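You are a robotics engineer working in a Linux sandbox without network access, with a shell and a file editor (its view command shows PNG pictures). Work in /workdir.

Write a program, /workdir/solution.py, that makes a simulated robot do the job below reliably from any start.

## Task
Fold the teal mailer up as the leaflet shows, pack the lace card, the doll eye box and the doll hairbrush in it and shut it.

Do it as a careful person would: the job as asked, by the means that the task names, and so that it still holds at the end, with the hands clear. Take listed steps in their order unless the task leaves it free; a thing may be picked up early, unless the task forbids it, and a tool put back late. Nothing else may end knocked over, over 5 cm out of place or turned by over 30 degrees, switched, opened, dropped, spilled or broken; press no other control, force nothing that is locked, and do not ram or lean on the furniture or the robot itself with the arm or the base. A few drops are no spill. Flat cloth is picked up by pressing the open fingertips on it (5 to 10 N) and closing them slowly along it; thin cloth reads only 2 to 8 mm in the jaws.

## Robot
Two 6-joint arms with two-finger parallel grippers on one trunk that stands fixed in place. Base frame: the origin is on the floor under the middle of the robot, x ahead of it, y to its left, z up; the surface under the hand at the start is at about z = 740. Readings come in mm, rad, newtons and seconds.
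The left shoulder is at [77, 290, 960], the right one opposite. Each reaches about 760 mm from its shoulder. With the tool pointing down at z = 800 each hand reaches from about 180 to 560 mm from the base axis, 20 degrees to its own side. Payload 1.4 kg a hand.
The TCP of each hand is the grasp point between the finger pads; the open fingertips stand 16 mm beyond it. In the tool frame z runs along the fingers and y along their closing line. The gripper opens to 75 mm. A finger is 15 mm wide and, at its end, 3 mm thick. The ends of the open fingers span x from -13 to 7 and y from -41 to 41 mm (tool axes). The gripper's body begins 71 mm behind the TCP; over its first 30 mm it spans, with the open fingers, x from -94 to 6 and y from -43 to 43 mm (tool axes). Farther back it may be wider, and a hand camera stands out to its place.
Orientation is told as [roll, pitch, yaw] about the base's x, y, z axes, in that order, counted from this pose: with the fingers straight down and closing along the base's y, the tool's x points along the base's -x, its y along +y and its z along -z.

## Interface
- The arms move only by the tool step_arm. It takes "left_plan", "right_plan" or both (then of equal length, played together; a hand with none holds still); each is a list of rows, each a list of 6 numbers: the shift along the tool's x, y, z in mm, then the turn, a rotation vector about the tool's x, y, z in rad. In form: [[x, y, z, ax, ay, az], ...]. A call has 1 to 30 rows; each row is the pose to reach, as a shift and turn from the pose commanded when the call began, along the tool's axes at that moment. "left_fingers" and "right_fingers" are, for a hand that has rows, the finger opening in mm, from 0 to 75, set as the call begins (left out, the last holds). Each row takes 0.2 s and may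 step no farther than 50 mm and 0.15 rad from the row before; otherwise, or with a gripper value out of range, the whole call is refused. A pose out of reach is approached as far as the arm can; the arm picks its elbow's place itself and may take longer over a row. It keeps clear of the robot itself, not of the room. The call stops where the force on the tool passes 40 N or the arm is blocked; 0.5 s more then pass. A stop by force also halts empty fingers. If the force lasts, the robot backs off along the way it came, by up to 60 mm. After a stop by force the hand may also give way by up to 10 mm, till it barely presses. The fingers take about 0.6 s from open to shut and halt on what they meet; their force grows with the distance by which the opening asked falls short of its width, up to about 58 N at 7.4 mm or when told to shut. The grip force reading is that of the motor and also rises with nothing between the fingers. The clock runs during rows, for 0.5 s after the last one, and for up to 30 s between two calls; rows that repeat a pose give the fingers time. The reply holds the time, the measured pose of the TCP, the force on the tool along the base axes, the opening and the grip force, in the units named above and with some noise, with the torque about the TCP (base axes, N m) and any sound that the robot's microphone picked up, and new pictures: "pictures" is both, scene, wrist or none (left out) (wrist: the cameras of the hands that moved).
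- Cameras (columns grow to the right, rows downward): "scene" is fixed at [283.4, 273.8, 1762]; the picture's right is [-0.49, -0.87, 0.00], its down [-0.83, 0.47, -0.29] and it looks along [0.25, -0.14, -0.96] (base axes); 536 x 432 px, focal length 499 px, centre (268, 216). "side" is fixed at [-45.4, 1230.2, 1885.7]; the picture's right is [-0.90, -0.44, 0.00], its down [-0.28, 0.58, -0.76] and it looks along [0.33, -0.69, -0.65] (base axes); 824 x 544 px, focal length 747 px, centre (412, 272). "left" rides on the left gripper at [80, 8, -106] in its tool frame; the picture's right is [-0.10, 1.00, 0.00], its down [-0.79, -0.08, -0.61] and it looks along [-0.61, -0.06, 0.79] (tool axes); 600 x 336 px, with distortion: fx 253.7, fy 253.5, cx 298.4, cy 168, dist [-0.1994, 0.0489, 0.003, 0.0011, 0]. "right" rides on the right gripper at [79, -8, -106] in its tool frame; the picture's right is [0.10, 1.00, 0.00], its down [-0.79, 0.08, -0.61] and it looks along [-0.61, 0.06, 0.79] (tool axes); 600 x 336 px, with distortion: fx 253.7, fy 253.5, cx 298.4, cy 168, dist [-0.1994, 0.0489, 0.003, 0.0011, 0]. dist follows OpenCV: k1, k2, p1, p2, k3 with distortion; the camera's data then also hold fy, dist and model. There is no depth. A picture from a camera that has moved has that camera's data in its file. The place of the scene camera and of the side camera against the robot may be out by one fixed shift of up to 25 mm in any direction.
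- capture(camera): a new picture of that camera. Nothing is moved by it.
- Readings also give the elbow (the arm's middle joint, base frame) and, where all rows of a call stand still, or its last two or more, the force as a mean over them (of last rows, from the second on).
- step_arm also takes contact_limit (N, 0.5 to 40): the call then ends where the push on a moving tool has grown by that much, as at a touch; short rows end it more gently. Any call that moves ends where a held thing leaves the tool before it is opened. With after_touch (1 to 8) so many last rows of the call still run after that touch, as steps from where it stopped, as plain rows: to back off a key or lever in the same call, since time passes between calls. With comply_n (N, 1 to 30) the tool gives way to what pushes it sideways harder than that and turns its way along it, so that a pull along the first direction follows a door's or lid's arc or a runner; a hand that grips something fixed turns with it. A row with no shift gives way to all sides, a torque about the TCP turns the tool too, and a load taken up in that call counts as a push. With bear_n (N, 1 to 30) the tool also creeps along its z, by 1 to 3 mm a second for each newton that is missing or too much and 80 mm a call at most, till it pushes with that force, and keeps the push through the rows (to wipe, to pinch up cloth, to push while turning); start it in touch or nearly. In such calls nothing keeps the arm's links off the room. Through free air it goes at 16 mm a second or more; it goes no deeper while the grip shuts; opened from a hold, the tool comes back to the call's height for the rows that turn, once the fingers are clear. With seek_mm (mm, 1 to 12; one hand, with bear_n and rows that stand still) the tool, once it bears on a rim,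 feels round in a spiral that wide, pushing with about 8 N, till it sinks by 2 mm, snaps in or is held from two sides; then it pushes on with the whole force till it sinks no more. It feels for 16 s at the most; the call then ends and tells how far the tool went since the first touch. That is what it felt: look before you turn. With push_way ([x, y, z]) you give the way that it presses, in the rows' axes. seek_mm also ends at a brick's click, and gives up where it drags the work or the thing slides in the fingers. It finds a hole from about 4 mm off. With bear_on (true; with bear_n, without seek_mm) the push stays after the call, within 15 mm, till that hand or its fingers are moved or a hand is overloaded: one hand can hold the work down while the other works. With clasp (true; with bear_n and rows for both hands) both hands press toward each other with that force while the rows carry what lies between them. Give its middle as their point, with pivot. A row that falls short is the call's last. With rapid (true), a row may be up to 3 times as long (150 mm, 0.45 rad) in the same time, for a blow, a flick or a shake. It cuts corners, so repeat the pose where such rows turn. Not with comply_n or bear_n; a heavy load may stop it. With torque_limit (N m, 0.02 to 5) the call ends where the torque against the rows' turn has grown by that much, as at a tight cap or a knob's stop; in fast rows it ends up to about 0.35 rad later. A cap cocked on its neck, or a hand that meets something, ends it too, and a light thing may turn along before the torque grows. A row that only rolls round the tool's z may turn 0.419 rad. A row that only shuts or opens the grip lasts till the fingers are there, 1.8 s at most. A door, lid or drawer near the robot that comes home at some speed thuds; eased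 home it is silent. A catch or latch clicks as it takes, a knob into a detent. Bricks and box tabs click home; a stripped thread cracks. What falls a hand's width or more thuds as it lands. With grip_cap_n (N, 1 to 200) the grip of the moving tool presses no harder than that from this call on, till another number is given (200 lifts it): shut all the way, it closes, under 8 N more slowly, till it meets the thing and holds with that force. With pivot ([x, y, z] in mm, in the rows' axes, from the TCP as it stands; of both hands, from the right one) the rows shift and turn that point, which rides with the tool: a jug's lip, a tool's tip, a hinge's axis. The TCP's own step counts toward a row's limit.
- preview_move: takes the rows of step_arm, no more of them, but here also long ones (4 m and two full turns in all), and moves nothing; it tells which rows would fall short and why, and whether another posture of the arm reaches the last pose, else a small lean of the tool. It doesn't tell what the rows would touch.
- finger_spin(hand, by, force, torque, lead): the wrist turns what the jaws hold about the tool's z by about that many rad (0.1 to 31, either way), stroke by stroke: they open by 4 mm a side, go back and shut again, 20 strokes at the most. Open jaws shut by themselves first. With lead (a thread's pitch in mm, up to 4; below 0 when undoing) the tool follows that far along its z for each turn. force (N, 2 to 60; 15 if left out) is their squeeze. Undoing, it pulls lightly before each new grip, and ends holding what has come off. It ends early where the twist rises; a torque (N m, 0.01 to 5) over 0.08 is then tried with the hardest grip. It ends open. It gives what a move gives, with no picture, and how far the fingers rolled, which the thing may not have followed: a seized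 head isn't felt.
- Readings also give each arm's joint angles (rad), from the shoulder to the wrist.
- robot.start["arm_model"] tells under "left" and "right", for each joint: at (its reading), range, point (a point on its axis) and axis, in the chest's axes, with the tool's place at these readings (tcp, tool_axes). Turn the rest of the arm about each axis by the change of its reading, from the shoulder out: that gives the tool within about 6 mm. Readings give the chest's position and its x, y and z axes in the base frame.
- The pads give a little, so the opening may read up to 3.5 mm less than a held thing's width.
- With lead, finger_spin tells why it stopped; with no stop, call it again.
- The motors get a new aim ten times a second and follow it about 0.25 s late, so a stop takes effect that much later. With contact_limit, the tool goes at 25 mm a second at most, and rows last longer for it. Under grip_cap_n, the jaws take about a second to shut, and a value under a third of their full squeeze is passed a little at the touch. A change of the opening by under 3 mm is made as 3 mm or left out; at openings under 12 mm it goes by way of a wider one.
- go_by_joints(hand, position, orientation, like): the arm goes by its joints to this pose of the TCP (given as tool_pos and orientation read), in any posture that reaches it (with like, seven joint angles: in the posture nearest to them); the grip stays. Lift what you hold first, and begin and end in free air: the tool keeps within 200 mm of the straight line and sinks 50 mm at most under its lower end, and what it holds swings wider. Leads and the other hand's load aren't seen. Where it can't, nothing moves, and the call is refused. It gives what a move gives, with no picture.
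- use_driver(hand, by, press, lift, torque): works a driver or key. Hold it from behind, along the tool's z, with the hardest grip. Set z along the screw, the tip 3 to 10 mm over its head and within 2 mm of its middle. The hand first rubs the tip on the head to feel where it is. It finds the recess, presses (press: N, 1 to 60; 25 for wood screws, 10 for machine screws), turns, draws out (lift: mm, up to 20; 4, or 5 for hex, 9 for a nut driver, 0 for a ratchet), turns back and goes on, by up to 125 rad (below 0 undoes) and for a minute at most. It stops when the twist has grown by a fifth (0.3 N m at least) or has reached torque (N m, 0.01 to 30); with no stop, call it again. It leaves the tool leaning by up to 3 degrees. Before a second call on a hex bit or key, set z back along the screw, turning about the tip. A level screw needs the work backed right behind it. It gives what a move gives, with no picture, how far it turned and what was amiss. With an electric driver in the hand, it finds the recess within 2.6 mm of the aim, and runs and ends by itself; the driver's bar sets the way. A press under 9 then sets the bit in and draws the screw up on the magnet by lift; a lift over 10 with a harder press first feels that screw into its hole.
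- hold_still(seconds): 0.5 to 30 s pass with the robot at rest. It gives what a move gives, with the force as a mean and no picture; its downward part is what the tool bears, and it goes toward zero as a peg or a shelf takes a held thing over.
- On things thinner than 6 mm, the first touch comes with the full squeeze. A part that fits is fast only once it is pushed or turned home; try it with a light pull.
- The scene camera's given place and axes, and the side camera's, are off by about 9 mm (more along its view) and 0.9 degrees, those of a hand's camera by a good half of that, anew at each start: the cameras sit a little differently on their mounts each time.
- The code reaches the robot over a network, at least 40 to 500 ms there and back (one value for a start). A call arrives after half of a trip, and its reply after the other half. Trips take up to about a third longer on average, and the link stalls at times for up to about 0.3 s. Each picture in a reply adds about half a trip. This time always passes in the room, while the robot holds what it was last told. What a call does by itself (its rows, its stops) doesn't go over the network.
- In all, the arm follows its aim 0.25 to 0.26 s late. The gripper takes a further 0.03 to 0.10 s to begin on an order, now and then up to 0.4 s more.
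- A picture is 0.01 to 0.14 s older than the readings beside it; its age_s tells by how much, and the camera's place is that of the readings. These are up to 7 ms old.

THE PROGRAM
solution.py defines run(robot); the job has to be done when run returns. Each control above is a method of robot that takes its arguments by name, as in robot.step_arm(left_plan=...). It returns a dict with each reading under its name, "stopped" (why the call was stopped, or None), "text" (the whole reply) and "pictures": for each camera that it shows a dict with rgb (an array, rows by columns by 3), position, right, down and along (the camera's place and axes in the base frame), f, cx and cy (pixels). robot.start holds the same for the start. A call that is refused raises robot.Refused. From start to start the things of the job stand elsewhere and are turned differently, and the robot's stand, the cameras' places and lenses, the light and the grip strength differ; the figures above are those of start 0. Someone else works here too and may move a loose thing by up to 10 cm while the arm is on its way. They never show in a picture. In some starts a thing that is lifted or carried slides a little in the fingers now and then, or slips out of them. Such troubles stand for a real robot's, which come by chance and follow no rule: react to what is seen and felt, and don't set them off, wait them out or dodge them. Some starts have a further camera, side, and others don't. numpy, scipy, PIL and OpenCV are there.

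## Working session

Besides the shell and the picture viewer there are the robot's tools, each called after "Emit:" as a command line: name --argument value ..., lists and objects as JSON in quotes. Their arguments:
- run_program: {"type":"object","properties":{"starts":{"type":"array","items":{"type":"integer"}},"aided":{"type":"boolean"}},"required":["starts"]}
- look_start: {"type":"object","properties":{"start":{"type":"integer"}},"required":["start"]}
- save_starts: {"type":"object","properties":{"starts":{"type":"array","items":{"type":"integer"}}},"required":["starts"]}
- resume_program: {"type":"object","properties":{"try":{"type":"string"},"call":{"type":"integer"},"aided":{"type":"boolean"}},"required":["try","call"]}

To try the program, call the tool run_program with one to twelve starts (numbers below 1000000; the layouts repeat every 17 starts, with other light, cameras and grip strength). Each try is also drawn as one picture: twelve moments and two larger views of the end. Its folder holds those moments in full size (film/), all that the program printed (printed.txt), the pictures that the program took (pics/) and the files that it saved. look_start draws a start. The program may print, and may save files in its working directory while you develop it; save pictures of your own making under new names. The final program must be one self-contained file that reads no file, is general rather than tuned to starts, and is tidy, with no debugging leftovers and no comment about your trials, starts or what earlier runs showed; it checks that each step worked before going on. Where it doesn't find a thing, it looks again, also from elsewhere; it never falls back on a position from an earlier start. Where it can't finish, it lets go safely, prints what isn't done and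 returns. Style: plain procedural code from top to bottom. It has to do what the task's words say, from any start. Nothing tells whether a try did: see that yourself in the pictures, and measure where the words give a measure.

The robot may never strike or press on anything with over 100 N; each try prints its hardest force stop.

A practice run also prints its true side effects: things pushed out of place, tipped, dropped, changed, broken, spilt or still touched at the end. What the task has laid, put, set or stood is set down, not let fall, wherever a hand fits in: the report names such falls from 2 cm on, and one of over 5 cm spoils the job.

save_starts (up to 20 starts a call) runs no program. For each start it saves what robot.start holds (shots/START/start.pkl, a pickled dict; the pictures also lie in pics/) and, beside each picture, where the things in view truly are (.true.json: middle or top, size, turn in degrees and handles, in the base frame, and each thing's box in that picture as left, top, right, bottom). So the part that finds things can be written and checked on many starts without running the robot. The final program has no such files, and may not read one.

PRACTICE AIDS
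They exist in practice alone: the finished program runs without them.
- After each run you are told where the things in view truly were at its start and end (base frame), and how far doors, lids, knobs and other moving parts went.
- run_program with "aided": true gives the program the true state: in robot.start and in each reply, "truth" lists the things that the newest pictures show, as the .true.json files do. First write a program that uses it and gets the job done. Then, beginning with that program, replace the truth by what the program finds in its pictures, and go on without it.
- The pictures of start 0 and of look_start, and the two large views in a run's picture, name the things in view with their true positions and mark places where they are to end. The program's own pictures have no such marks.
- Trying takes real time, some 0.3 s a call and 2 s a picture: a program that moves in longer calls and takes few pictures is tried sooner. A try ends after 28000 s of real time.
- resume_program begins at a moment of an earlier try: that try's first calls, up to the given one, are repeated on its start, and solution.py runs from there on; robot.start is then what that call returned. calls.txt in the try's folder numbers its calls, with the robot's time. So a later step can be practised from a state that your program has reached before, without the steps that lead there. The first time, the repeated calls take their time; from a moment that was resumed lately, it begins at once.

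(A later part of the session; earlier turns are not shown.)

```bash
cd /workdir; cat src/e_start.py src/f_hand.py src/g_fold.py
```

```text
# ---------------------------------------------------------------- getting ready

PARKED = {hand: frame(turn([0, 0, 0.5 * s]) @ DOWN, [230, 430 * s, 1020]) for hand, s in SIDES.items()}


def begin(robot):
    S.robot, S.reply, S.stand = robot, robot.start, np.zeros(6)
    S.arms = {hand: make_arm(robot.start, hand) for hand in HANDS}
    S.fixed_cameras, S.sightings, S.stays, S.obstacles = {}, [], [], []
    for hand in HANDS:
        here = read_pose(robot.start, hand)
        jump(hand, frame(here[:3, :3], [*here[:2, 3], max(here[2, 3], 1000)]))
        follow(hand, [PARKED[hand]], step=45)


def viewpoints(hand, count):
    """Varied poses of a hand from which its camera sees much of the blank, in a short order."""
    arm, room, random, chosen = S.arms[hand], surroundings(hand), np.random.default_rng(len(S.sightings)), []
    middle = spot(40, 0, 0)
    middle = middle + unit(arm.points[0] - middle) * (1, 1, 0) * np.clip(np.hypot(*(arm.points[0] - middle)[:2]) - 510, 0, 130)
    for _ in range(300 * count):
        place = middle + random.uniform((-130, -200, 70), (60, 200, 190))
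        heading = np.arctan2(*(place - arm.points[0])[1::-1])
        R = turn([0, 0, heading + random.uniform(-1.6, 1.6)]) @ turn([*random.uniform(-0.6, 0.6, 2), 0]) @ DOWN
        pose = frame(R, place)
        eye, sight = apply(pose, [80, 0, -106]), R @ vec(-0.4, 0, 0.9)
        if sight[2] > -0.65 or np.linalg.norm(eye + sight * (TABLE - eye[2]) / sight[2] - middle) > 110 or place[0] > 560:
            continue
        q, miss = motor_angles(hand, pose, arm.q)
        if miss < 0.5 and min((q - arm.limits[:, 0]).min(), (arm.limits[:, 1] - q).min()) > 0.15 and room(q, 75) > 35:
            chosen.append((q[5], pose))
        if len(chosen) == count:
            break
    return [pose for _, pose in sorted(chosen, key=lambda c: c[0])]


def learn_arm(hand, count):
    """Looks at the flat blank from many poses and calibrates the arm by it."""
    for number, pose in enumerate(viewpoints(hand, count)):
        travel(hand, pose, 75 * (number % 2))
        call("hold_still", seconds=0.5)
        known = sum(s.hand == hand for s in S.sightings)
        if add_sighting(take_view(hand), wide=known < 4) and known in (0, 1, 3):
            calibrate()
    travel(hand, PARKED[hand], 75)
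    return calibrate()
# ---------------------------------------------------------------- keeping clear

def make_hand_balls():
    """Balls that fill the hand (tool frame): middle, radius and the sign with which each follows the opening."""
    balls = []
    for z, back, thick in ((14, -7.5, 3.3), (6, -10, 4), (-4, -17, 5), (-15, -27, 7), (-28, -39, 11), (-44, -55, 19), (-62, -90, 20)):
        for x in np.linspace(back + thick / 2, 8 - thick / 2, 2 + int((8 - back) / max(thick, 9))):
            balls += [(x, s * thick / 2, z, thick / 2, s) for s in (-1, 1)]
    balls += [(x, y, -86, 16, 0) for x in np.linspace(-80, -8, 4) for y in np.linspace(-31, 31, 4)]
    balls += [(-44, 0, z, 32, 0) for z in (-115, -140, -166)] + [(-82, 0, -112, 16, 0)]
    balls += [(x, 0, z, 8, 0) for x, z in ((0, -120), (20, -119), (40, -118), (60, -117))] + [(88, 0, -113, 22, 0)]
    return vec(balls)


HAND_BALLS = make_hand_balls()
FINGERTIP = HAND_BALLS[:, 2] > -10
PLATFORM = (vec(-300, -430, 815), vec(150, 430, 892), 0)


def make_panel_sides():
    """For each panel, the lines (normal, distance) around it."""
    sides = np.zeros((len(PANELS), 8, 3))
    for number, panel in enumerate(PANELS.values()):
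        hull = cv2.convexHull(panel.outline.astype(np.float32))[:, 0].astype(float)
        normals = unit(np.roll(hull, -1, 0) - hull)[:, ::-1] * (1, -1)
        sides[number] = np.c_[normals, (normals * hull).sum(1)][np.arange(8) % len(hull)]
    return sides


PANEL_SIDES = make_panel_sides()


def arm_balls(hand, q, opening):
    """The middles and radii of balls that fill a hand and its arm at these motor angles."""
    arm = S.arms[hand]
    M, axes, points = forward(arm, link_angles(arm.errors, q, 0, weight_torques(arm, q)))
    middles = apply(M, HAND_BALLS[:, :3] + np.outer(HAND_BALLS[:, 4], (0, opening / 2, 0)))
    along = unit(points[3] - points[2])
    over = np.cross(along, axes[2])
    bend = points[2] + 60 * (0.97 * over + 0.24 * along) * np.sign(np.dot(over, points[2] - points[1]) + 1e-9)
    links = [(points[4] + 25 * axes[4], 38), (points[3], 38), ((points[3] + points[4]) / 2, 36), (points[2], 50)]
    links += [(bend + t * (points[3] - bend), 36) for t in np.linspace(0, 0.8, 5)]
    links += [(points[1] + t * (points[2] - points[1]), 45) for t in (0.3, 0.55, 0.8)]
    middles = np.vstack([middles, [p for p, _ in links]])
    return apply(base_pose(arm, arm.errors, S.stand), middles), np.r_[HAND_BALLS[:, 3], [r for _, r in links]]


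def panel_gaps(poses, middles, radii):
    """The gap between each panel and each ball."""
    local = np.einsum("pji,pnj->pni", poses[:, :3, :3], middles - poses[:, None, :3, 3])
    beside = (np.einsum("pki,pni->pnk", PANEL_SIDES[..., :2], local[..., :2]) - PANEL_SIDES[:, None, :, 2]).max(2)
    return np.hypot(np.maximum(beside, 0), np.maximum(abs(local[..., 2] - CARD / 2) - CARD / 2, 0)) - radii


def box_gaps(box, middles, radii):
    """The gap between each ball and a box (low corner, high corner, thickness of a rounded skin)."""
    return np.linalg.norm(middles - np.clip(middles, box[0], box[1]), axis=1) - box[2] - radii


def guarded_balls(hand, aim):
    """Balls along an arm's commanded pose, as large as the robot keeps clear of its other arm."""
    M, _, points = forward(S.arms[hand], aim)
    middles = np.vstack([np.linspace(points[2], points[3], 7), np.linspace(points[3], points[4], 3)[1:],
                         np.linspace(points[5], apply(M, [-44, 0, -100]), 2)])
    return middles, np.r_[[66] * 7, [48] * 4]


def balls_gap(a, b):
    return (cdist(a[0], b[0]) - a[1][:, None] - b[1]).min()


def other(hand):
    return HANDS[1 - HANDS.index(hand)]


def surroundings(hand):
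    """A function that tells how much room a hand and its arm have at given motor angles and opening."""
    poses, mate = vec(list(panel_poses(S.mailer).values())), S.arms[other(hand)]
    mate_balls, mate_guard = arm_balls(other(hand), mate.q, mate.opening), guarded_balls(other(hand), mate.aim)

    def room(q, opening):
        middles, radii = arm_balls(hand, q, opening)
        gaps = [(middles[:, 2] - TABLE - radii).min(), panel_gaps(poses, middles, radii).min(),
                balls_gap((middles, radii), mate_balls) - 10, balls_gap(guarded_balls(hand, q), mate_guard) + 10,
                box_gaps(PLATFORM, middles[:-3], radii[:-3]).min() - 15]
        return min(gaps + [box_gaps(box, middles, radii).min() for box in S.obstacles])
    return room


def joint_line(a, b):
    count = int(np.ceil(max(abs(b - a) / vec(0.07, 0.07, 0.08, 0.12, 0.12, 0.14)))) + 1
    return list(np.linspace(a, b, count + 1)[1:])


def posture(hand, pose):
    """The motor angles for a true pose, or None where it is out of reach."""
    arm = S.arms[hand]
    heading = arm.axes[0, 2] * np.arctan2(*(apply(pose, [-44, 0, -166]) - arm.points[0])[1::-1])
    for seed in (arm.q, *[vec(heading, 0.5, 1.6, 0.6, 1.57, roll) for roll in (0, 1.5, -1.5)]):
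        q, miss = motor_angles(hand, pose, seed)
        if miss < 1:
            return q
    return None


def travel(hand, pose, fingers=None):
    """Takes a hand through free air to a true pose, by a detour where the direct way is too tight."""
    arm, room, random = S.arms[hand], surroundings(hand), np.random.default_rng(0)
    opening, end = arm.opening if fingers is None else fingers, posture(hand, pose)
    if end is None:
        raise Trouble(f"the {hand} hand cannot reach {pose[:3, 3].round()}")
    widest, ends = max(opening, arm.opening), [(arm.q, true_pose(hand)), (end, pose)]
    slack = [(q, room(q, widest)) for q, _ in ends]

    def is_clear(a, b):
        return all(room(q, widest) > min([22] + [gap - 2 + 25 * abs(q - e).max() for e, gap in slack]) for q in joint_line(a, b))

    def stop_near(q, at):
        shift = random.normal(0, 40, 3) + (UP - at[:3, 2]) * random.uniform(0, 120)
        return motor_angles(hand, frame(at[:3, :3], at[:3, 3] + shift), q)[0]

    stops, links = [arm.q, end], np.zeros((2, 2))
    links[0, 1] = is_clear(arm.q, end) * (1e-3 + np.linalg.norm(end - arm.q))
    for attempt in range(150):
        lengths, previous = dijkstra(links, directed=False, indices=0, return_predecessors=True)
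        if np.isfinite(lengths[1]):
            break
        stop = stop_near(*ends[attempt % 2])
        if attempt % 5 == 4:
            stop = stop + (motor_angles(hand, PARKED[hand], arm.q)[0] - stop) * random.uniform(0.3, 1, 6)
        if room(stop, widest) > 22:
            links = np.pad(links, (0, 1))
            for i in np.argsort([np.linalg.norm(s - stop) for s in stops])[:6].tolist() + [0, 1]:
                links[i, -1] = links[i, -1] or is_clear(stops[i], stop) * np.linalg.norm(stops[i] - stop)
            stops.append(stop)
    else:
        raise Trouble(f"the {hand} hand finds no free way to {pose[:3, 3].round()}")
    aims, at = [], 1
    while at:
        aims, at = joint_line(stops[previous[at]], stops[at]) + aims, previous[at]
    way = np.sign(end - ([arm.q] + aims)[-2])
    arm.goal, arm.push, arm.extra = pose, np.zeros(3), np.zeros(3)
    return send({hand: aims + [end + way * (FRICTION + arm.errors[12:18])] * 2}, {hand: fingers})


# ---------------------------------------------------------------- placing the fingertips

def attitude(pointing, camera_side):
    """The tool's axes for fingers that point one way, with the hand's camera (tool x) toward another."""
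    z = unit(pointing)
    x = unit(camera_side - z * np.dot(camera_side, z))
    return vec([x, np.cross(z, x), z]).T


def leaning(way, degrees):
    """Pointing down, and by so many degrees along a level way."""
    return unit(way) * np.sin(np.radians(degrees)) - UP * np.cos(np.radians(degrees))


def tip_at(R, point, tip=TIP):
    return frame(R, vec(point) - R @ tip)
# ---------------------------------------------------------------- working on the mailer

def spot(u, v, z):
    """A point given in the mailer's frame."""
    return apply(on_table(*S.mailer.place), [u, v, z])


def way(u, v, z=0.0):
    """A direction given in the mailer's frame."""
    return on_table(*S.mailer.place)[:3, :3] @ vec(u, v, z)


def bearing(degrees):
    """A level direction, counted from the mailer's u toward its v."""
    return way(np.cos(np.radians(degrees)), np.sin(np.radians(degrees)))


def aimed(heading, lean, camera):
    """The tool's axes for fingers that lean toward one bearing with the camera toward another."""
    return attitude(leaning(bearing(heading), lean), bearing(camera))


def slanted(along, across, camera):
    """The tool's axes for fingers that lean by so many degrees toward the mailer's u and v."""
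    return attitude(way(*np.tan(np.radians([along, across])), -1), bearing(camera))


def resting(R, point, opening=0.0):
    """The pose in which the middle of the fingertips is over a point and their lowest corner as high as it."""
    corners = vec([(x, y, 0) for x in (-6.8, 6.7) for y in (-opening / 2 - 3.3, opening / 2 + 3.3)]) @ R.T
    return tip_at(R, point - UP * corners[:, 2].min())


def raised(pose, shift):
    return frame(pose[:3, :3], pose[:3, 3] + shift)


def on_panel(name, angles, point):
    """Where a point of the flat blank gets to with some folds at other angles."""
    return apply(panel_poses(SimpleNamespace(place=S.mailer.place, angles={**S.mailer.angles, **angles}))[name], point)


def press_down(hand, R, point, opening=0.0, force=12.0):
    """Sets the fingertips on a point and leaves them pressing there."""
    pose = resting(R, point, opening)
    travel(hand, raised(pose, 28 * UP), opening)
    follow(hand, [raised(pose, 6 * UP)], step=8)
    follow(hand, [pose, pose], step=2, push=[0 * UP, -force * UP])


def lift_off(hand, height=28):
    pose = tip_at(S.arms[hand].goal[:3, :3], fingertip(hand))
    follow(hand, [pose, raised(pose, height * UP)], step=12)


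def drag(hand, point, R, goal, force=6.0):
    """Slides the blank to a place, under the open fingertips of one hand."""
    press_down(hand, R, point, opening=75, force=force)
    start, pose = S.mailer.place, S.arms[hand].goal
    count = int(max(np.hypot(*(goal - start)[:2]) / 8, abs(goal[2] - start[2]) / 0.03)) + 2
    moves = [on_table(*place) @ inverse(on_table(*start)) for place in np.linspace(start, goal, count)[1:]]
    along = unit(apply(moves[-1], point) - point)
    follow(hand, [pose] + [move @ pose for move in moves], step=12, push=force * (0.6 * along - UP), rest=2)
    S.mailer.place = vec(goal)
    follow(hand, [S.arms[hand].goal], push=-force * UP)
    lift_off(hand)


def panel_at(name, angle):
    """A panel's pose with its own fold at another angle."""
    return panel_poses(SimpleNamespace(place=S.mailer.place, angles={**S.mailer.angles, name: angle}))[name]


def sweep(hand, name, point, attitudes, angles, pushes, most):
    """Leads the fingertips round a crease with a point of its panel; forces are along the flat blank's axes."""
    poses = [panel_at(name, angle) for angle in angles]
    guide(hand, [tip_at(attitudes(angle), apply(M, point)) for angle, M in zip(angles, poses)], [M[:3, :3] for M in poses], pushes, most)
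    S.mailer.angles[name] = angles[-1]


def rub_up(hand, name, point, attitudes, end):
    """Raises a flap by friction: shut fingers, set down beside a point of its edge, bear on it and carry it round its crease."""
    panel, start = PANELS[name], S.mailer.angles[name]
    outward = np.cross(UP, panel.axis)
    angles = np.linspace(start, end, 2 + int((end - start) / 7))
    poses = [panel_at(name, angle) for angle in angles]
    edge, out = apply(poses[0], (*point, 0)), way(*outward)

    def at(place, angle=start):
        return resting(attitudes(angle), place + 3.3 * out - (edge[2] - TABLE) * UP)

    travel(hand, at(edge + 11 * out + 28 * UP), 0)
    follow(hand, [at(edge + 10 * out + 7 * UP)], step=10)
    firm = np.interp(angles, (0, 60, 90), (8, 8, 8) if start < 4 else (5.5, 2, 1))
    follow(hand, [at(edge + 7 * out), at(edge), at(edge)], step=2, push=[-UP, -1.5 * UP, -firm[0] * out - 1.5 * UP])
    guide(hand, [at(apply(M, (*point, 0)), angle) for angle, M in zip(angles[1:], poses[1:])], [M[:3, :3] for M in poses[1:]],
          [1.5 * UP - f * outward for f in firm[1:]], abs(panel.axis) + 2.5 * UP)
    S.mailer.angles[name] = end


def let_go(hand, shift):
    follow(hand, [raised(true_pose(hand), 0 * UP), raised(S.arms[hand].goal, shift)], step=10)


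def bear(hand, *forces):
    """Presses with one force after the other, from wherever the fingertips have got to."""
    for force in forces:
        follow(hand, [tip_at(S.arms[hand].goal[:3, :3], fingertip(hand))], step=8, push=force)


def stand_by(*hands):
    """Takes hands to where they are out of the way and their cameras see the mailer."""
    for hand in hands:
        s = SIDES[hand]
        travel(hand, tip_at(slanted(0, -25 * s, 90 * s), spot(-10, 160 * s, 190)), 75)


def turned(pose, point, rotation):
    """A pose turned about a point by a rotation vector."""
    R = turn(rotation)
    return frame(R, point - R @ point) @ pose


def pinch_poses(name, point, R, span, angles):
    """Poses of a hand with one fingertip beside a flap's edge and the other on its crease, as it tilts about that."""
    axis = way(*PANELS[name].axis)
    out = np.cross(UP, axis)
    middle = spot(*point, 0) - out * (span / 2 - 1.5)
    start = turned(resting(R, middle, span + 5), middle + out * span / 2, -axis * CARD / span)
    return [turned(start, middle - out * (span / 2 + 3) + CARD * UP, axis * np.radians(angle)) for angle in angles]


def pinch_up(hand, name, point, R, end, span):
    """Raises a flat flap: pinches it between its edge and its crease and tilts the hand. Tells whether the pinch held."""
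    poses = pinch_poses(name, point, R, span, np.r_[0, 0.3, np.linspace(6, end, 8), 0.62 * end])
    travel(hand, raised(poses[0], 28 * UP), span + 5)
    follow(hand, [raised(poses[0], 6 * UP)], step=8)
    settle(hand)
    follow(hand, poses[:2], step=2, push=[0 * UP, -15 * UP])
    follow(hand, poses[1:2], push=-15 * UP, fingers=0, rest=8, grip_cap_n=9)
    follow(hand, poses[2:-1], step=14, push=-13 * UP)
    held = S.reply[hand + "_grip_width"] > span - 14
    rep(hand,'w%s'%S.reply[hand+'_grip_width'],(hand,))
    follow(hand, poses[-1:], step=14, push=-8 * UP)
    follow(hand, poses[-1:], push=-8 * UP, fingers=75, rest=1, grip_cap_n=200)
    follow(hand, [poses[-1], raised(poses[-1], -30 * poses[-1][:3, 2])], step=12)
    S.mailer.angles[name] = (0.57 * end - 7) * held
    return held
```

```bash
cd /workdir; cat src/h_walls.py src/i_sides.py src/k_lid.py dev/harness.py
```

```text
# ---------------------------------------------------------------- the front and back walls

def crease_flaps():
    pinch_up("right", "right inner", (0, -248.2), aimed(0, 20, 180), 48, 70)
    stand_by("right")
    pinch_up("left", "front", (-133.8, 50), aimed(0, 0, 90), 42, 70)
    pinch_up("left", "left inner", (0, 248.2), aimed(0, 0, 180), 55, 70)
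    pinch_up("left", "left wing", (205, 149.9), aimed(0, 35, 180), 60, 64)
    stand_by("left")


def lift_back_wall():
    R = aimed(-75, 60, 180)
    travel("left", tip_at(R, spot(178, 165, 30)), 0)
    follow("left", [tip_at(R, spot(178, 160, 6))], step=8)
    follow("left", [tip_at(R, spot(180, 125, 5)), tip_at(R, spot(182, 98, 5))], step=6, push=way(0, -1))
    angles = (2, 4, 7, 10, 14, 18, 23, 28, 34, 40, 47, 54, 61, 68, 75, 82, 89, 96, 103)
    sweep("left", "back", (182, 96, 5), lambda a: R, angles, [(0, -1, np.interp(a, (0, 20, 100), (1.5, 2.5, 1.5))) for a in angles], (2, 2, 4))
    rep('left','lifted')
    follow("left", [tip_at(R, apply(panel_at("back", a), (182, 98, 5))) for a in range(96, 30, -8)], step=12)
    S.mailer.angles["back"] = 45


def bend_back_wall():
    def attitude_at(angle):
        return aimed(-72, np.interp(angle, (30, 45, 90, 110, 130, 150), (68, 72, 76, 76, 68, 56)), 180)

    def pose_at(angle, point):
        return tip_at(attitude_at(angle), apply(panel_at("back", angle), point))

    point = (146, 72, -6)
    follow("left", [pose_at(30, (165, 95, -5)), pose_at(32, point)], step=8)
    angles = range(40, 113, 8)
    sweep("left", "back", point, attitude_at, angles, [(0, 0, min((a - 40) / 20, 1.6)) for a in angles], (1, 2, 4))
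    sweep("left", "back", point, attitude_at, [114], (-2.5, 0, 1.8), (0.5, 1, 4)); rep('left',120)
    held = S.arms["right"].goal
    follow("right", [held, raised(held, way(-10, -25, 12)), raised(held, way(-30, -200, 30))], step=25)
    stand_by("right")
    sweep("left", "back", point, attitude_at, [122, 129, 135, 140, 144],
          [(-2.5, 0, 2), (-2.5, 0, 2.5), (-2.5, 0, 3), (-3, 0, 5), (-4, 0, 7)], (0.5, 1, 2)); rep('left',144)
    for f in (11, 13, 15): bear("left", way(-0.05 * f, 0, -f)); rep('left',f)
    S.arms["left"].extra = np.zeros(3)
    sweep("left", "back", point, attitude_at, [138, 128, 116, 104, 92], [(-2.5, 0, 3), (-2, 0, 1.3), (-1.5, 0, 1), (-1, 0, 0.5), (0, 0, 0)], (0.5, 0.5, 0.5))
    follow("left", [pose_at(65, point), raised(pose_at(65, point), way(10, 100, 0))], step=15)
    S.mailer.angles["back"] = 80


def fold_back_wall():
    press_down("right", aimed(30, 37, 275), spot(-20, 57, CARD), force=13); rep('right','holder')
    lift_back_wall(); sync('lifted',('scene','side','left'))
    bend_back_wall()


def fold_front_wall():
    def attitude_at(angle):
        return slanted(np.interp(angle, (45, 90, 148), (0, 20, 36)), -np.interp(angle, (45, 90, 148), (18, 30, 40)), 270)

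    press_down("right", aimed(70, 28, 272), spot(33, 42, CARD), force=13); rep('right','holder')
    rub_up("left", "front", (-133.8, 60), attitude_at, 88); rep('left','rubbed')
    S.arms["left"].extra = np.zeros(3)
    point = (-119, 60, -4)
    sweep("left", "front", point, attitude_at, [95, 105, 115, 125, 132, 138, 143, 148, 150], np.outer([2.5] * 4 + [3.5, 5, 8, 11, 14], UP), (1, 1, 2)); rep('left',150,('side','scene'))
    follow("left", [tip_at(attitude_at(a), apply(panel_at("front", a), point)) for a in range(135, 64, -10)], step=10)
    follow("left", [tip_at(attitude_at(65), spot(-100, 65, 95))], step=15)
    S.mailer.angles["front"] = 80
    lift_off("right")
# ---------------------------------------------------------------- the ears and the side walls

def rolled(side, outer, bend):
    """The pose of an inner wall with the outer wall at one angle and the two creases above it bent by another in all."""
    top = np.interp(bend, (20, 40, 125, 180), (0, 8, 11, 90))
    angles = {f"{side} outer": outer, f"{side} top": top, f"{side} inner": bend - top}
    return panel_poses(SimpleNamespace(place=S.mailer.place, angles={**S.mailer.angles, **angles}))[f"{side} inner"], angles


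def side_pose(side, outer, bend, lean, opening, reach, u=-12, pitch=27):
    """The pose of a hand whose inner fingertip bears on an inner wall, reach mm from its end."""
    s, M = SIDES[side], rolled(side, outer, bend)[0]
    R = turn(way(0, -np.radians(pitch * np.interp(outer, (20, 90), (0.1, 1))))) @ aimed(-90 * s, lean, 180)
    if outer + bend < 66:
        point = apply(M, (u, 248.2 * s, 0)) + reach * leaning(bearing(-90 * s), 24) + way(0, 2.5 * s, -2)
    else:
        point = apply(M, (u, (248.2 - reach) * s, np.interp(bend, (90, 150), (-3.5, 0))))
    return tip_at(R, point + R[:, 1] * np.sign(R[:, 1] @ way(0, s, -1)) * opening / 2)


def raising_steps(side):
    """(outer, bend, lean, opening, reach) on the way from under an inner wall to astride the upright side."""
    rest = S.mailer.angles[f"{side} inner"]
    reach = np.clip((70 * np.sin(np.radians(rest)) - 7) / np.cos(np.radians(24)), 10, 20)
    rows = [(0, rest, 34, 0), (3, rest + 4, 34, 0), (8, rest + 8, 34, 0), (14, rest + 12, 34, 0), (21, rest + 15, 34, 0), (30, 40, 34, 0),
            (38, 43, 34, 0), (46, 45, 34, 0), (54, 46, 34, 0), (62, 47, 34, 0), (70, 48, 33, 0), (77, 49, 30, 0), (84, 50, 26, 0), (90, 53, 22, 0),
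            (90, 62, 14, 0), (90, 72, 7, 0), (90, 74, 7, 18), (90, 75, 7, 36), (90, 76, 7, 54), (90, 77, 7, 70)]
    return [(*row, reach) for row in rows] + [(90, 88, 6, 70, 16), (90, 99, 5, 68, 14), (90, 110, 4, 63, 12)]


def ear_pull(hand, opening, height, v=95):
    return resting(slanted(0, -12 * SIDES[hand], 90 * SIDES[hand]), spot(0, v * SIDES[hand], height), opening)


def hold_floor(hand):
    """Presses the floor down, out of the way of the other hand at work on its own side."""
    if hand == "left":
        press_down(hand, aimed(-40, 17, 171), spot(-19, 27, CARD))
    else:
        press_down(hand, aimed(45, 20, 194), spot(-8, -29, CARD))


# How the hand slants (see slanted) while it sweeps an ear: with the ear open, half way and far in.
EAR_SLANTS = {"left front ear": vec([(-6, -41, 112), (20, -32, 125), (-1, -29, 110)]),
              "left back ear": vec([(1, -51, 156), (28, -40, 223), (28, -39, 265)]),
              "right front ear": vec([(-14, 31, -90), (12, 29, -113), (-7, 35, -114)]),
              "right back ear": vec([(3, 52, -159), (27, 40, -220), (28, 44, -249)])}


def fold_ear(side, wall):
    s, name = SIDES[side], f"{side} {wall} ear"
    point = (73.5 if wall == "back" else -73.5, s * 136.5, -4)

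    def attitude_at(angle):
        return slanted(*[np.interp(angle, (10, 85, 165), column) for column in EAR_SLANTS[name].T])

    def pose_at(angle):
        return tip_at(attitude_at(angle), apply(panel_at(name, angle), point) + UP * np.interp(angle, (-45, -10), (8, 0)))

    travel(side, raised(pose_at(-44), 22 * UP), 0)
    follow(side, [pose_at(-38), pose_at(-22)], step=8)
    angles = (-8, 4, 16, 30, 48, 68, 90, 110, 128, 144, 156, 165)
    sweep(side, name, point, attitude_at, angles[:4], [(0, 0, np.interp(a, (0, 100, 165), (0.6, 1, 2.4))) for a in angles[:4]], (1, 1, 2.5))
    rep(side,name,('scene','side'))
    sweep(side, name, point, attitude_at, angles[4:], [(0, 0, np.interp(a, (0, 100, 165), (0.6, 1, 2.4))) for a in angles[4:]], (1, 1, 2.5))
    rep(side,name,('scene','side'))
    follow(side, [pose_at(a) for a in (150, 130, 110, 90, 70)], step=12)
    S.mailer.angles[name] = 88


def lead_side(side, steps, push, most):
    for outer, bend, lean, opening, reach in steps:
        guide(side, [side_pose(side, outer, bend, lean, opening, reach)], rolled(side, outer, bend)[0][:3, :3], push, most, fingers=opening)
        S.mailer.angles.update(rolled(side, outer, bend)[1])


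def raise_side(side):
    steps = raising_steps(side)
    first = side_pose(side, *steps[0])
    start = tip_at(first[:3, :3], spot(-12, 262 * SIDES[side], 5))
    travel(side, raised(start, 28 * UP), 0)
    follow(side, [start, first], step=6)
    lead_side(side, steps[1:], (0, 0, 1.7), (1, 3, 3))


def pull_walls_up(hand, force=10):
    """Presses on the top edges of both ears of the hand's own side and draws them together, which stands their walls up."""
    travel(hand, ear_pull(hand, 75, 100), 75)
    follow(hand, [ear_pull(hand, 75, 79)], step=8)
    follow(hand, [ear_pull(hand, 75, 73)] * 2, step=3, push=[0 * UP, -3 * UP])
    for t in np.r_[np.linspace(0.1, 1, 10), 1]:
        guide(hand, [ear_pull(hand, 75 - 40 * t, 73 - 10 * t, 95)], np.eye(3), -(4 + 12 * t) * UP, (3, 3, 0), fingers=75 - 40 * t)
    rep(hand,'pulled',('scene','side'))
    S.mailer.angles.update(front=86, back=86)


def release_ears(hand):
    """Swings the ears under the fingertips back in before it leaves them."""
    for v in (95, 91, 87, 84, 84):
        guide(hand, [ear_pull(hand, 35, 62, v)], np.eye(3), way(0, -1.5 * SIDES[hand], -8), (3, 3, 0))
        rep(hand,'in %d'%v,('scene','side'))
    lift_off(hand, 40)


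PALM = vec(8, 0, -68)


def astride(side, v, z, roll=0.0):
    """The pose of a hand astride a side wall; a roll (degrees) about its palm takes the fingertips outward."""
    pose = tip_at(slanted(33, 0, 180), spot(14, v * SIDES[side], z))
    return turned(pose, apply(pose, PALM), way(np.radians(roll) * SIDES[side], 0))


def latch_side(side):
    """Closes the fingers on a side's two walls and presses its top down with the palm. Tells whether the tabs clicked."""
    arm, S.clicks = S.arms[side], 0
    for step in ((90, 120, 3, 57, 12, -4, 29), (90, 130, 2, 51, 12, 4, 31), (90, 140, 1, 45, 12, 12, 33)):
        guide(side, [side_pose(side, *step)], rolled(side, *step[:2])[0][:3, :3], (0, 0, 1.5), (2, 3, 4), fingers=step[3])
    guide(side, [astride(side, 79, 30), astride(side, 81, 25)], np.eye(3), -UP, (2, 2, 3))
    rep(side,'astride',('side','scene'))
    follow(side, [astride(side, 94, 20)], step=3, fingers=9.5, rest=10, push=-2 * UP, grip_cap_n=25)
    arm.contact = PALM
    for force, roll, opening in ((10, 0, None), (16, 4, None), (16, 4, 13), (20, 4, None), (22, 4, None), (26, 4, None)):
        if force > 22 and S.clicks >= 2:
            break
        follow(side, [astride(side, 94.5, max(fingertip(side)[2] - TABLE, 11), roll)], fingers=opening, push=-force * UP, rest=3)
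        rep(side,f'{force} w{S.reply[side+"_grip_width"]} g{S.reply[side+"_grip_force"]}',('side','scene'))
    follow(side, [astride(side, 94.5, 14)], grip_cap_n=200)
    arm.contact = TIP
    follow(side, [astride(side, 94.5, 16)], fingers=26)
    follow(side, [astride(side, 94.5, 16), raised(astride(side, 94.5, 92), way(-36, 0))], step=12)
    S.mailer.angles.update(rolled(side, 90, 180)[1])
    return S.clicks >= 2
# ---------------------------------------------------------------- the lid

def wall_grip(hand, clear=False):
    """The pose of a hand astride its own side wall, or clear above it; once the wing is folded it keeps to the front."""
    pitch, u, low, high = (44, -19, 55, 165) if S.mailer.angles[f"{hand} wing"] > 45 else (32, -4, 42, 102)
    return tip_at(slanted(pitch, 0, 180), spot(u, 94.5 * SIDES[hand], high if clear else low))


def hold_side(hand, goal=None):
    """Takes hold of the hand's own side wall, slides the mailer to a place by it and presses it down."""
    travel(hand, wall_grip(hand, clear=True), 40)
    follow(hand, [wall_grip(hand)], step=10)
    settle(hand)
    follow(hand, [wall_grip(hand)], fingers=0, rest=6, grip_cap_n=40)
    if not 5 < S.reply[hand + "_grip_width"] < 13:
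        return False
    if goal is not None:
        poses = []
        for S.mailer.place in np.linspace(S.mailer.place, goal, 6)[1:]:
            poses.append(wall_grip(hand))
        follow(hand, poses, step=8)
        settle(hand)
    follow(hand, [wall_grip(hand)], push=-5 * UP)
    return True


def leave_side(hand):
    follow(hand, [wall_grip(hand)])
    follow(hand, [wall_grip(hand)], fingers=40, rest=2, grip_cap_n=200)
    follow(hand, [wall_grip(hand, clear=True)], step=10)


def tuck_grip(angle, opening=CARD, back=0.0):
    """The pose of the right hand with its outer pad on the tuck, or so far back from there; it turns along up to 75 degrees."""
    pointing = vec(-0.707, 0.707, 0)
    R = panel_at("tuck", min(angle, 75))[:3, :3] @ attitude(pointing, vec(-1, 0, 0))
    inward = panel_at("tuck", min(angle, 75))[:3, 2]
    return tip_at(R, apply(panel_at("tuck", angle), (294, -42, 0)) + inward * opening / 2 - back * R[:, 2], vec(3.5, 0, 16))


def bend_tuck():
    """Takes the tuck by its right corner and turns it forward; then one pad alone pushes it farther."""
    travel("right", raised(tuck_grip(0, back=70), 0 * UP), 36)
    follow("right", [tuck_grip(0)], step=10)
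    settle("right")
    follow("right", [tuck_grip(0)], fingers=0, rest=5)
    rep('right','gripped w%s'%S.reply['right_grip_width'],('side','scene'))
    for angle in np.linspace(0, 75, 10)[1:]:
        guide("right", [tuck_grip(angle)], np.eye(3), way(1.2, 0), (2, 1, 1))
    rep('right','tuck %d w%s'%(angle,S.reply['right_grip_width']),('side','scene'))
    for angle in np.linspace(75, 108, 6)[1:]:
        opening = 0.8 * (angle - 68)
        guide("right", [tuck_grip(angle, opening)], np.eye(3), way(1.2, 0, -3.8), (1.5, 1, 2), fingers=opening)
        rep('right','tuck %d w%s'%(angle,S.reply['right_grip_width']),('side','scene'))
    follow("right", [tuck_grip(angle, opening) for angle in (95, 80)] + [raised(tuck_grip(72, opening), 8 * UP)], step=8)
    follow("right", [raised(tuck_grip(72, opening, 70), 10 * UP)], step=12)
    S.mailer.angles["tuck"] = 56


def wing_pose(side, angle):
    """The pose and opening of a hand with its front fingertip on a wing's back and the other behind the lid."""
    s = SIDES[side]
    point = apply(panel_at(f"{side} wing", angle), (192, 135 * s, -1.7))
    pointing = leaning(bearing(-s * np.interp(angle, (45, 130), (76, 90))), 55 if side == "left" else 82)
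    R = attitude(pointing, np.cross(way(-1, 0), pointing))
    backward = R[:, 1] * np.sign(R[:, 1] @ way(1, 0))
    opening = np.clip((spot(62, 0, 0) - point) @ way(1, 0) + np.interp(angle, (0, 60, 90, 130, 165), (110, 50, 25, 8, 0)), 0, 75)
    return tip_at(R, point + backward * (opening / 2 + 1.7)), opening


def fold_wing(side):
    name, start = f"{side} wing", S.mailer.angles[f"{side} wing"]
    travel(side, raised(wing_pose(side, start - 25)[0], way(5, 40 * SIDES[side], 10)), 75)
    follow(side, [wing_pose(side, start - 20)[0], wing_pose(side, start - 6)[0]], step=8)
    for angle in np.r_[np.arange(start, 121, 10), 128, 136, 143, 150, 156, 161, 165]:
        pose, opening = wing_pose(side, angle)
        push = np.interp(angle, (0, 100, 140), (1.3, 2, 0))
        guide(side, [pose], panel_at(name, angle)[:3, :3], (0, 0, push), (1, 1, 2), fingers=opening)
        if angle in (start,start+40,start+90,165): rep(side,'wing %d w%s'%(angle,S.reply[side+'_grip_width']),('side','scene'))
    for angle in (150, 130, 110, 90, 70):
        pose, opening = wing_pose(side, angle)
        follow(side, [pose], step=10, fingers=opening, rest=0)
    follow(side, [raised(pose, way(0, 45 * SIDES[side], 10))], step=12)
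    S.mailer.angles[name] = 88


def corner_pose(lid, tuck, tilt, margin=0.0):
    """The right hand's pose and opening with one fingertip on the tuck and the other on the lid, or so far behind it."""
    poses = panel_poses(SimpleNamespace(place=S.mailer.place, angles={**S.mailer.angles, "lid": lid, "tuck": tuck}))
    point = apply(inverse(poses["lid"]) @ poses["tuck"], (286, -48, 0))
    T = turn([0, np.radians(tilt), 0])
    opening = point[2] / T[2, 2] + margin
    R = T @ attitude(vec(-0.74, 0.67, 0), vec(0, -1, 0))
    return poses["lid"] @ tip_at(R, point + T @ vec(4.5, 0, -opening / 2)), opening


def lid_press(lid, above=0.0):
    point = apply(panel_at("lid", lid), (236, 34, 0))
    return resting(slanted(8, -24, 90), point + above * UP)


def pinch_tuck():
    """Presses the tuck down with one fingertip and pinches it against the lid."""
    start = S.mailer.angles["tuck"]
    first, opening = corner_pose(0, start, 0, 14)
    travel("right", raised(first, way(0, -10, 45)), opening)
    follow("right", [raised(first, 6 * UP)], step=10)
    settle("right")
    for tuck in np.linspace(start, 119, 8):
        pose, opening = corner_pose(0, tuck, np.interp(tuck, (60, 119), (0, 14)), np.interp(tuck, (60, 90, 115), (14, 7, 0)))
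        guide("right", [pose], np.eye(3), way(0.6, 0, -np.interp(tuck - start, (0, 35), (1.2, 3))), (1.5, 1.5, 3), fingers=opening)
        rep('right','tuck %d w%s'%(tuck,S.reply['right_grip_width']),('side','scene'))
    S.mailer.angles["tuck"], S.arms["right"].extra = 119, np.zeros(3)


def shut_lid():
    """Swings the pinched lid down till the tuck is inside; the other hand then presses it home."""
    for lid in range(7, 71, 7):
        pose, opening = corner_pose(lid, 119, np.interp(lid, (0, 30, 70), (14, 24, 28)))
        guide("right", [pose], np.eye(3), way(np.interp(lid, (0, 30, 60), (-0.5, 0.3, 0.6)), 0, -np.interp(lid, (0, 30, 60), (4, 4, 2.5))), (1.5, 1.5, 1.5), fingers=opening)
        rep('right','lid %d w%s'%(lid,S.reply['right_grip_width']),('side','scene'))
    if TRUTH['lid']['now']<40: return
    S.mailer.angles["lid"] = 70
    travel("left", lid_press(70, 30), 0)
    follow("left", [lid_press(70, 6), lid_press(70)], step=5, push=[0 * UP, -1.5 * UP])
    rep('left','presser',('side','scene'))
    follow("right", [raised(pose, way(-4, 0, 10))], step=5, fingers=opening + 24, rest=2)
    rep('right','opened',('side','scene'))
    follow("right", [raised(pose, way(-10, 0, 14) - 60 * pose[:3, 2])], step=10)
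    S.mailer.angles["tuck"] = 95
    for lid in (75, 80, 85, 90):
        guide("left", [lid_press(lid)], np.eye(3), -1.5 * UP, (1, 1, 3))
    rep('left','press %d'%lid,('side','scene'))
    bear("left", -6 * UP); rep('left','borne',('side','scene'))
    S.mailer.angles.update(lid=90, tuck=90)
    lift_off("left", 50)
# ---- development harness (not part of the final program)
import pickle, os, time, json
np.set_printoptions(precision=1, suppress=True, linewidth=200)
QUIET=[]; LOG=[]; NCALL=[0]; TRUTH={}
_call=call
def call(name,**a):
    r=_call(name,**a); NCALL[0]+=1
    for t in r.get('truth',[]): TRUTH[t['name'].replace('teal mailer ','')]=dict(t,n=NCALL[0])
    if r.get('stopped'): print('STOPPED',NCALL[0],r['stopped'])
    for l in r['text'].split('\n'):
        if 'out of reach' in l: print('  REACH',NCALL[0],l[:6],l[55:200])
        if any(w in l.lower() for w in('sound','click','thud','heard')): print('  SOUND',NCALL[0],l)
    LOG.append(dict(n=NCALL[0],name=name,r={k:v for k,v in r.items() if k!='pictures'},true={h:true_pose(h) for h in HANDS},q={h:S.arms[h].q.copy() for h in HANDS},aim={h:S.arms[h].aim.copy() for h in HANDS},goal={h:getattr(S.arms[h],'goal',None) for h in HANDS}))
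    return r
_take=take_view; VIEWS=[]
def take_view(name):
    v=_take(name); v.n=NCALL[0]; v.truth={k:t for k,t in TRUTH.items() if t['n']==NCALL[0]}
    import copy
    w=copy.copy(v); del w.teal,w.bright,w.tint,w.free; w.mailer=copy.deepcopy(getattr(S,'mailer',None)); w.hands={h:true_pose(h) for h in HANDS}; w.qs={h:S.arms[h].q.copy() for h in HANDS}; w.openings={h:S.reply[h+'_grip_width'] for h in HANDS}; VIEWS.append(w); return v
def checkpoint(name):
    call('hold_still',seconds=0.5)
    d={k:v for k,v in vars(S).items() if k!='robot'}
    pickle.dump((d,NCALL[0]),open(f'ck_{name}.pkl','wb')); print('CHECKPOINT',name,'call',NCALL[0],'t',S.reply['time_s'])
def restore(robot,run,name):
    import glob
    d,n=pickle.load(open(glob.glob(f'/workdir/runs/{run:03d}_*/ck_{name}.pkl')[0],'rb')); vars(S).update(d); S.robot=robot; NCALL[0]=n
    for a in S.arms.values(): a.push=getattr(a,'push',np.zeros(3)); a.extra=getattr(a,'extra',np.zeros(3)); a.contact=getattr(a,'contact',TIP)
    if abs(robot.start['time_s']-S.reply['time_s'])>.3: print('TIME MISMATCH',robot.start['time_s'],S.reply['time_s'])
    print('resumed; off by',[np.abs(vec(robot.start[h+'_tool_pos'])-S.reply[h+'_tool_pos']).max().round(2) for h in HANDS])
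def angles(cams=('scene',),only=None):
    n0=NCALL[0]
    for c in cams: take_view(c)
    m=TRUTH.get('teal mailer',{})
    return f"[{NCALL[0]}] {m.get('centre')} {m.get('yaw')} tilt {m.get('tilt')} "+' '.join(f"{k}={t['now']:.0f}" for k,t in sorted(TRUTH.items()) if 'now' in t and t['n']>n0 and abs(t['now'])>.5)
def dump(): pickle.dump(dict(log=LOG,views=VIEWS,S={k:v for k,v in vars(S).items() if k!='robot'}),open('log.pkl','wb'))
def run(robot):
    t=time.time()
    try: main(robot)
    finally: dump(); print('real',round(time.time()-t),'cpu',round(time.process_time()))
def tname(k): return k.replace(' wall top',' top').replace(' wall','').replace('lid wing','wing').replace('tuck flap','tuck')
def note(label,cams=('scene',)):
    n0=NCALL[0]; views=[take_view(c) for c in cams]
    m=TRUTH.get('teal mailer',{}); A={tname(k):t['now'] for k,t in TRUTH.items() if 'now' in t and t['n']>n0}
    short=lambda k:''.join(w[0].upper() for w in k.split()[:-1])+k.split()[-1]
    print(f"{label} [{NCALL[0]}] {m.get('centre')} {m.get('yaw',0)+90:.0f} t{m.get('tilt')}",' '.join(f"{short(k)}={a:.{int(k in('front','back'))}f}" for k,a in sorted(A.items()) if abs(a)>1.5 and not (QUIET and k.split()[-1] in QUIET)),'F',*[np.round(S.reply[h+'_contact_force']).astype(int) for h in HANDS])
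    return views
def sync(label,cams=('scene','left','right'),shift=4):
    views=note(label,cams)
    S.mailer.angles.update({tname(k):t['now'] for k,t in TRUTH.items() if 'now' in t and tname(k) in FOLDS})
    m=TRUTH['teal mailer']; S.mailer.place=vec(m['centre'][0]-2.5,m['centre'][1]+4,np.radians(m['yaw']+90))
    good,sd=fit_mailer([v for v in views if v.name in HANDS],1.5,{},(8,4,3))
    print('   fit',S.mailer.place[:2],round(np.degrees(S.mailer.place[2]),1),int(sum(good.values())),sd[:2])
def here(h): return apply(inverse(on_table(*S.mailer.place)),fingertip(h))
I=lambda x:' '.join(f'{v:.0f}' for v in x)
def rep(h,s,c=('side',)): note(f'{s} push {I(S.arms[h].push)}|tip {I(here(h))}|lag {I(apply(S.arms[h].goal,TIP)-fingertip(h))}',c)
```

```bash
cd /workdir; ls dev; cat dev/e19.py dev/e18.py
```

```text
bot.py
cr.py
dry.py
e1.py
e10.py
e11.py
e12.py
e13.py
e14.py
e15.py
e16.py
e17.py
e18.py
e19.py
e2.py
e3.py
e4.py
e5.py
e6.py
e7.py
e8.py
e9.py
fit0.py
fit1.py
fit2.py
harness.py
kin.py
lg.py
off.py
scan.py
show.py
util.py
def main(robot):
    begin(robot)
    for t in robot.start['truth']: TRUTH[t['name']]=dict(t,n=0)
    place,score=search_blank([take_view('scene')])
    S.mailer=make_mailer(*place); S.stays=[place]
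    for h in HANDS:
        sz=learn_arm(h,12)
    m=TRUTH['teal mailer']
    print(round(score,2),len(S.sightings),'max',sz.max(0),'place',S.mailer.place[:2]-m['centre'][:2],round(np.degrees(S.mailer.place[2])-90-m['yaw'],1),S.stand[2].round(1),S.stand[3:]*1000)
    take_view('scene')
    if 'side' in robot.start['pictures']: take_view('side')
    checkpoint('cal')
    for k in ('lace card','doll eye box','doll hairbrush'):
        p=vec(TRUTH[k]['centre']); d=unit((p-[60,-300,0])*[1,1,0]); r=np.hypot(*(p[:2]-[60,-300]))
        R=attitude(leaning(d,np.interp(r,(450,680),(10,45))),-d)
        travel('right',tip_at(R,p-70*R[:,2]+10*UP),75); take_view('right')
        travel('right',tip_at(R,p-25*R[:,2]+10*UP),75); take_view('right')
    for x,y,l in ((330,-120,0),(470,-150,12),(470,-300,12)):
        travel('right',frame(aimed(0-np.degrees(S.mailer.place[2]),l,180-np.degrees(S.mailer.place[2])),[x,y,960]),0); take_view('right')
def main(robot):
    restore(robot,55,'rwing'); QUIET.extend('front back ear inner outer top wing'.split())
    bend_tuck(); stand_by('right'); sync('tuck',('right','scene','side')); checkpoint('tuck')
    if S.mailer.angles['tuck']<45: return
    pinch_tuck(); checkpoint('pinch')
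    if TRUTH['tuck flap']['now']<100: return
    leave_side('left'); stand_by('left'); shut_lid(); stand_by('left','right'); QUIET.clear(); sync('shut'); call('hold_still',seconds=5); note('later',('scene','side')); checkpoint('shut')
```

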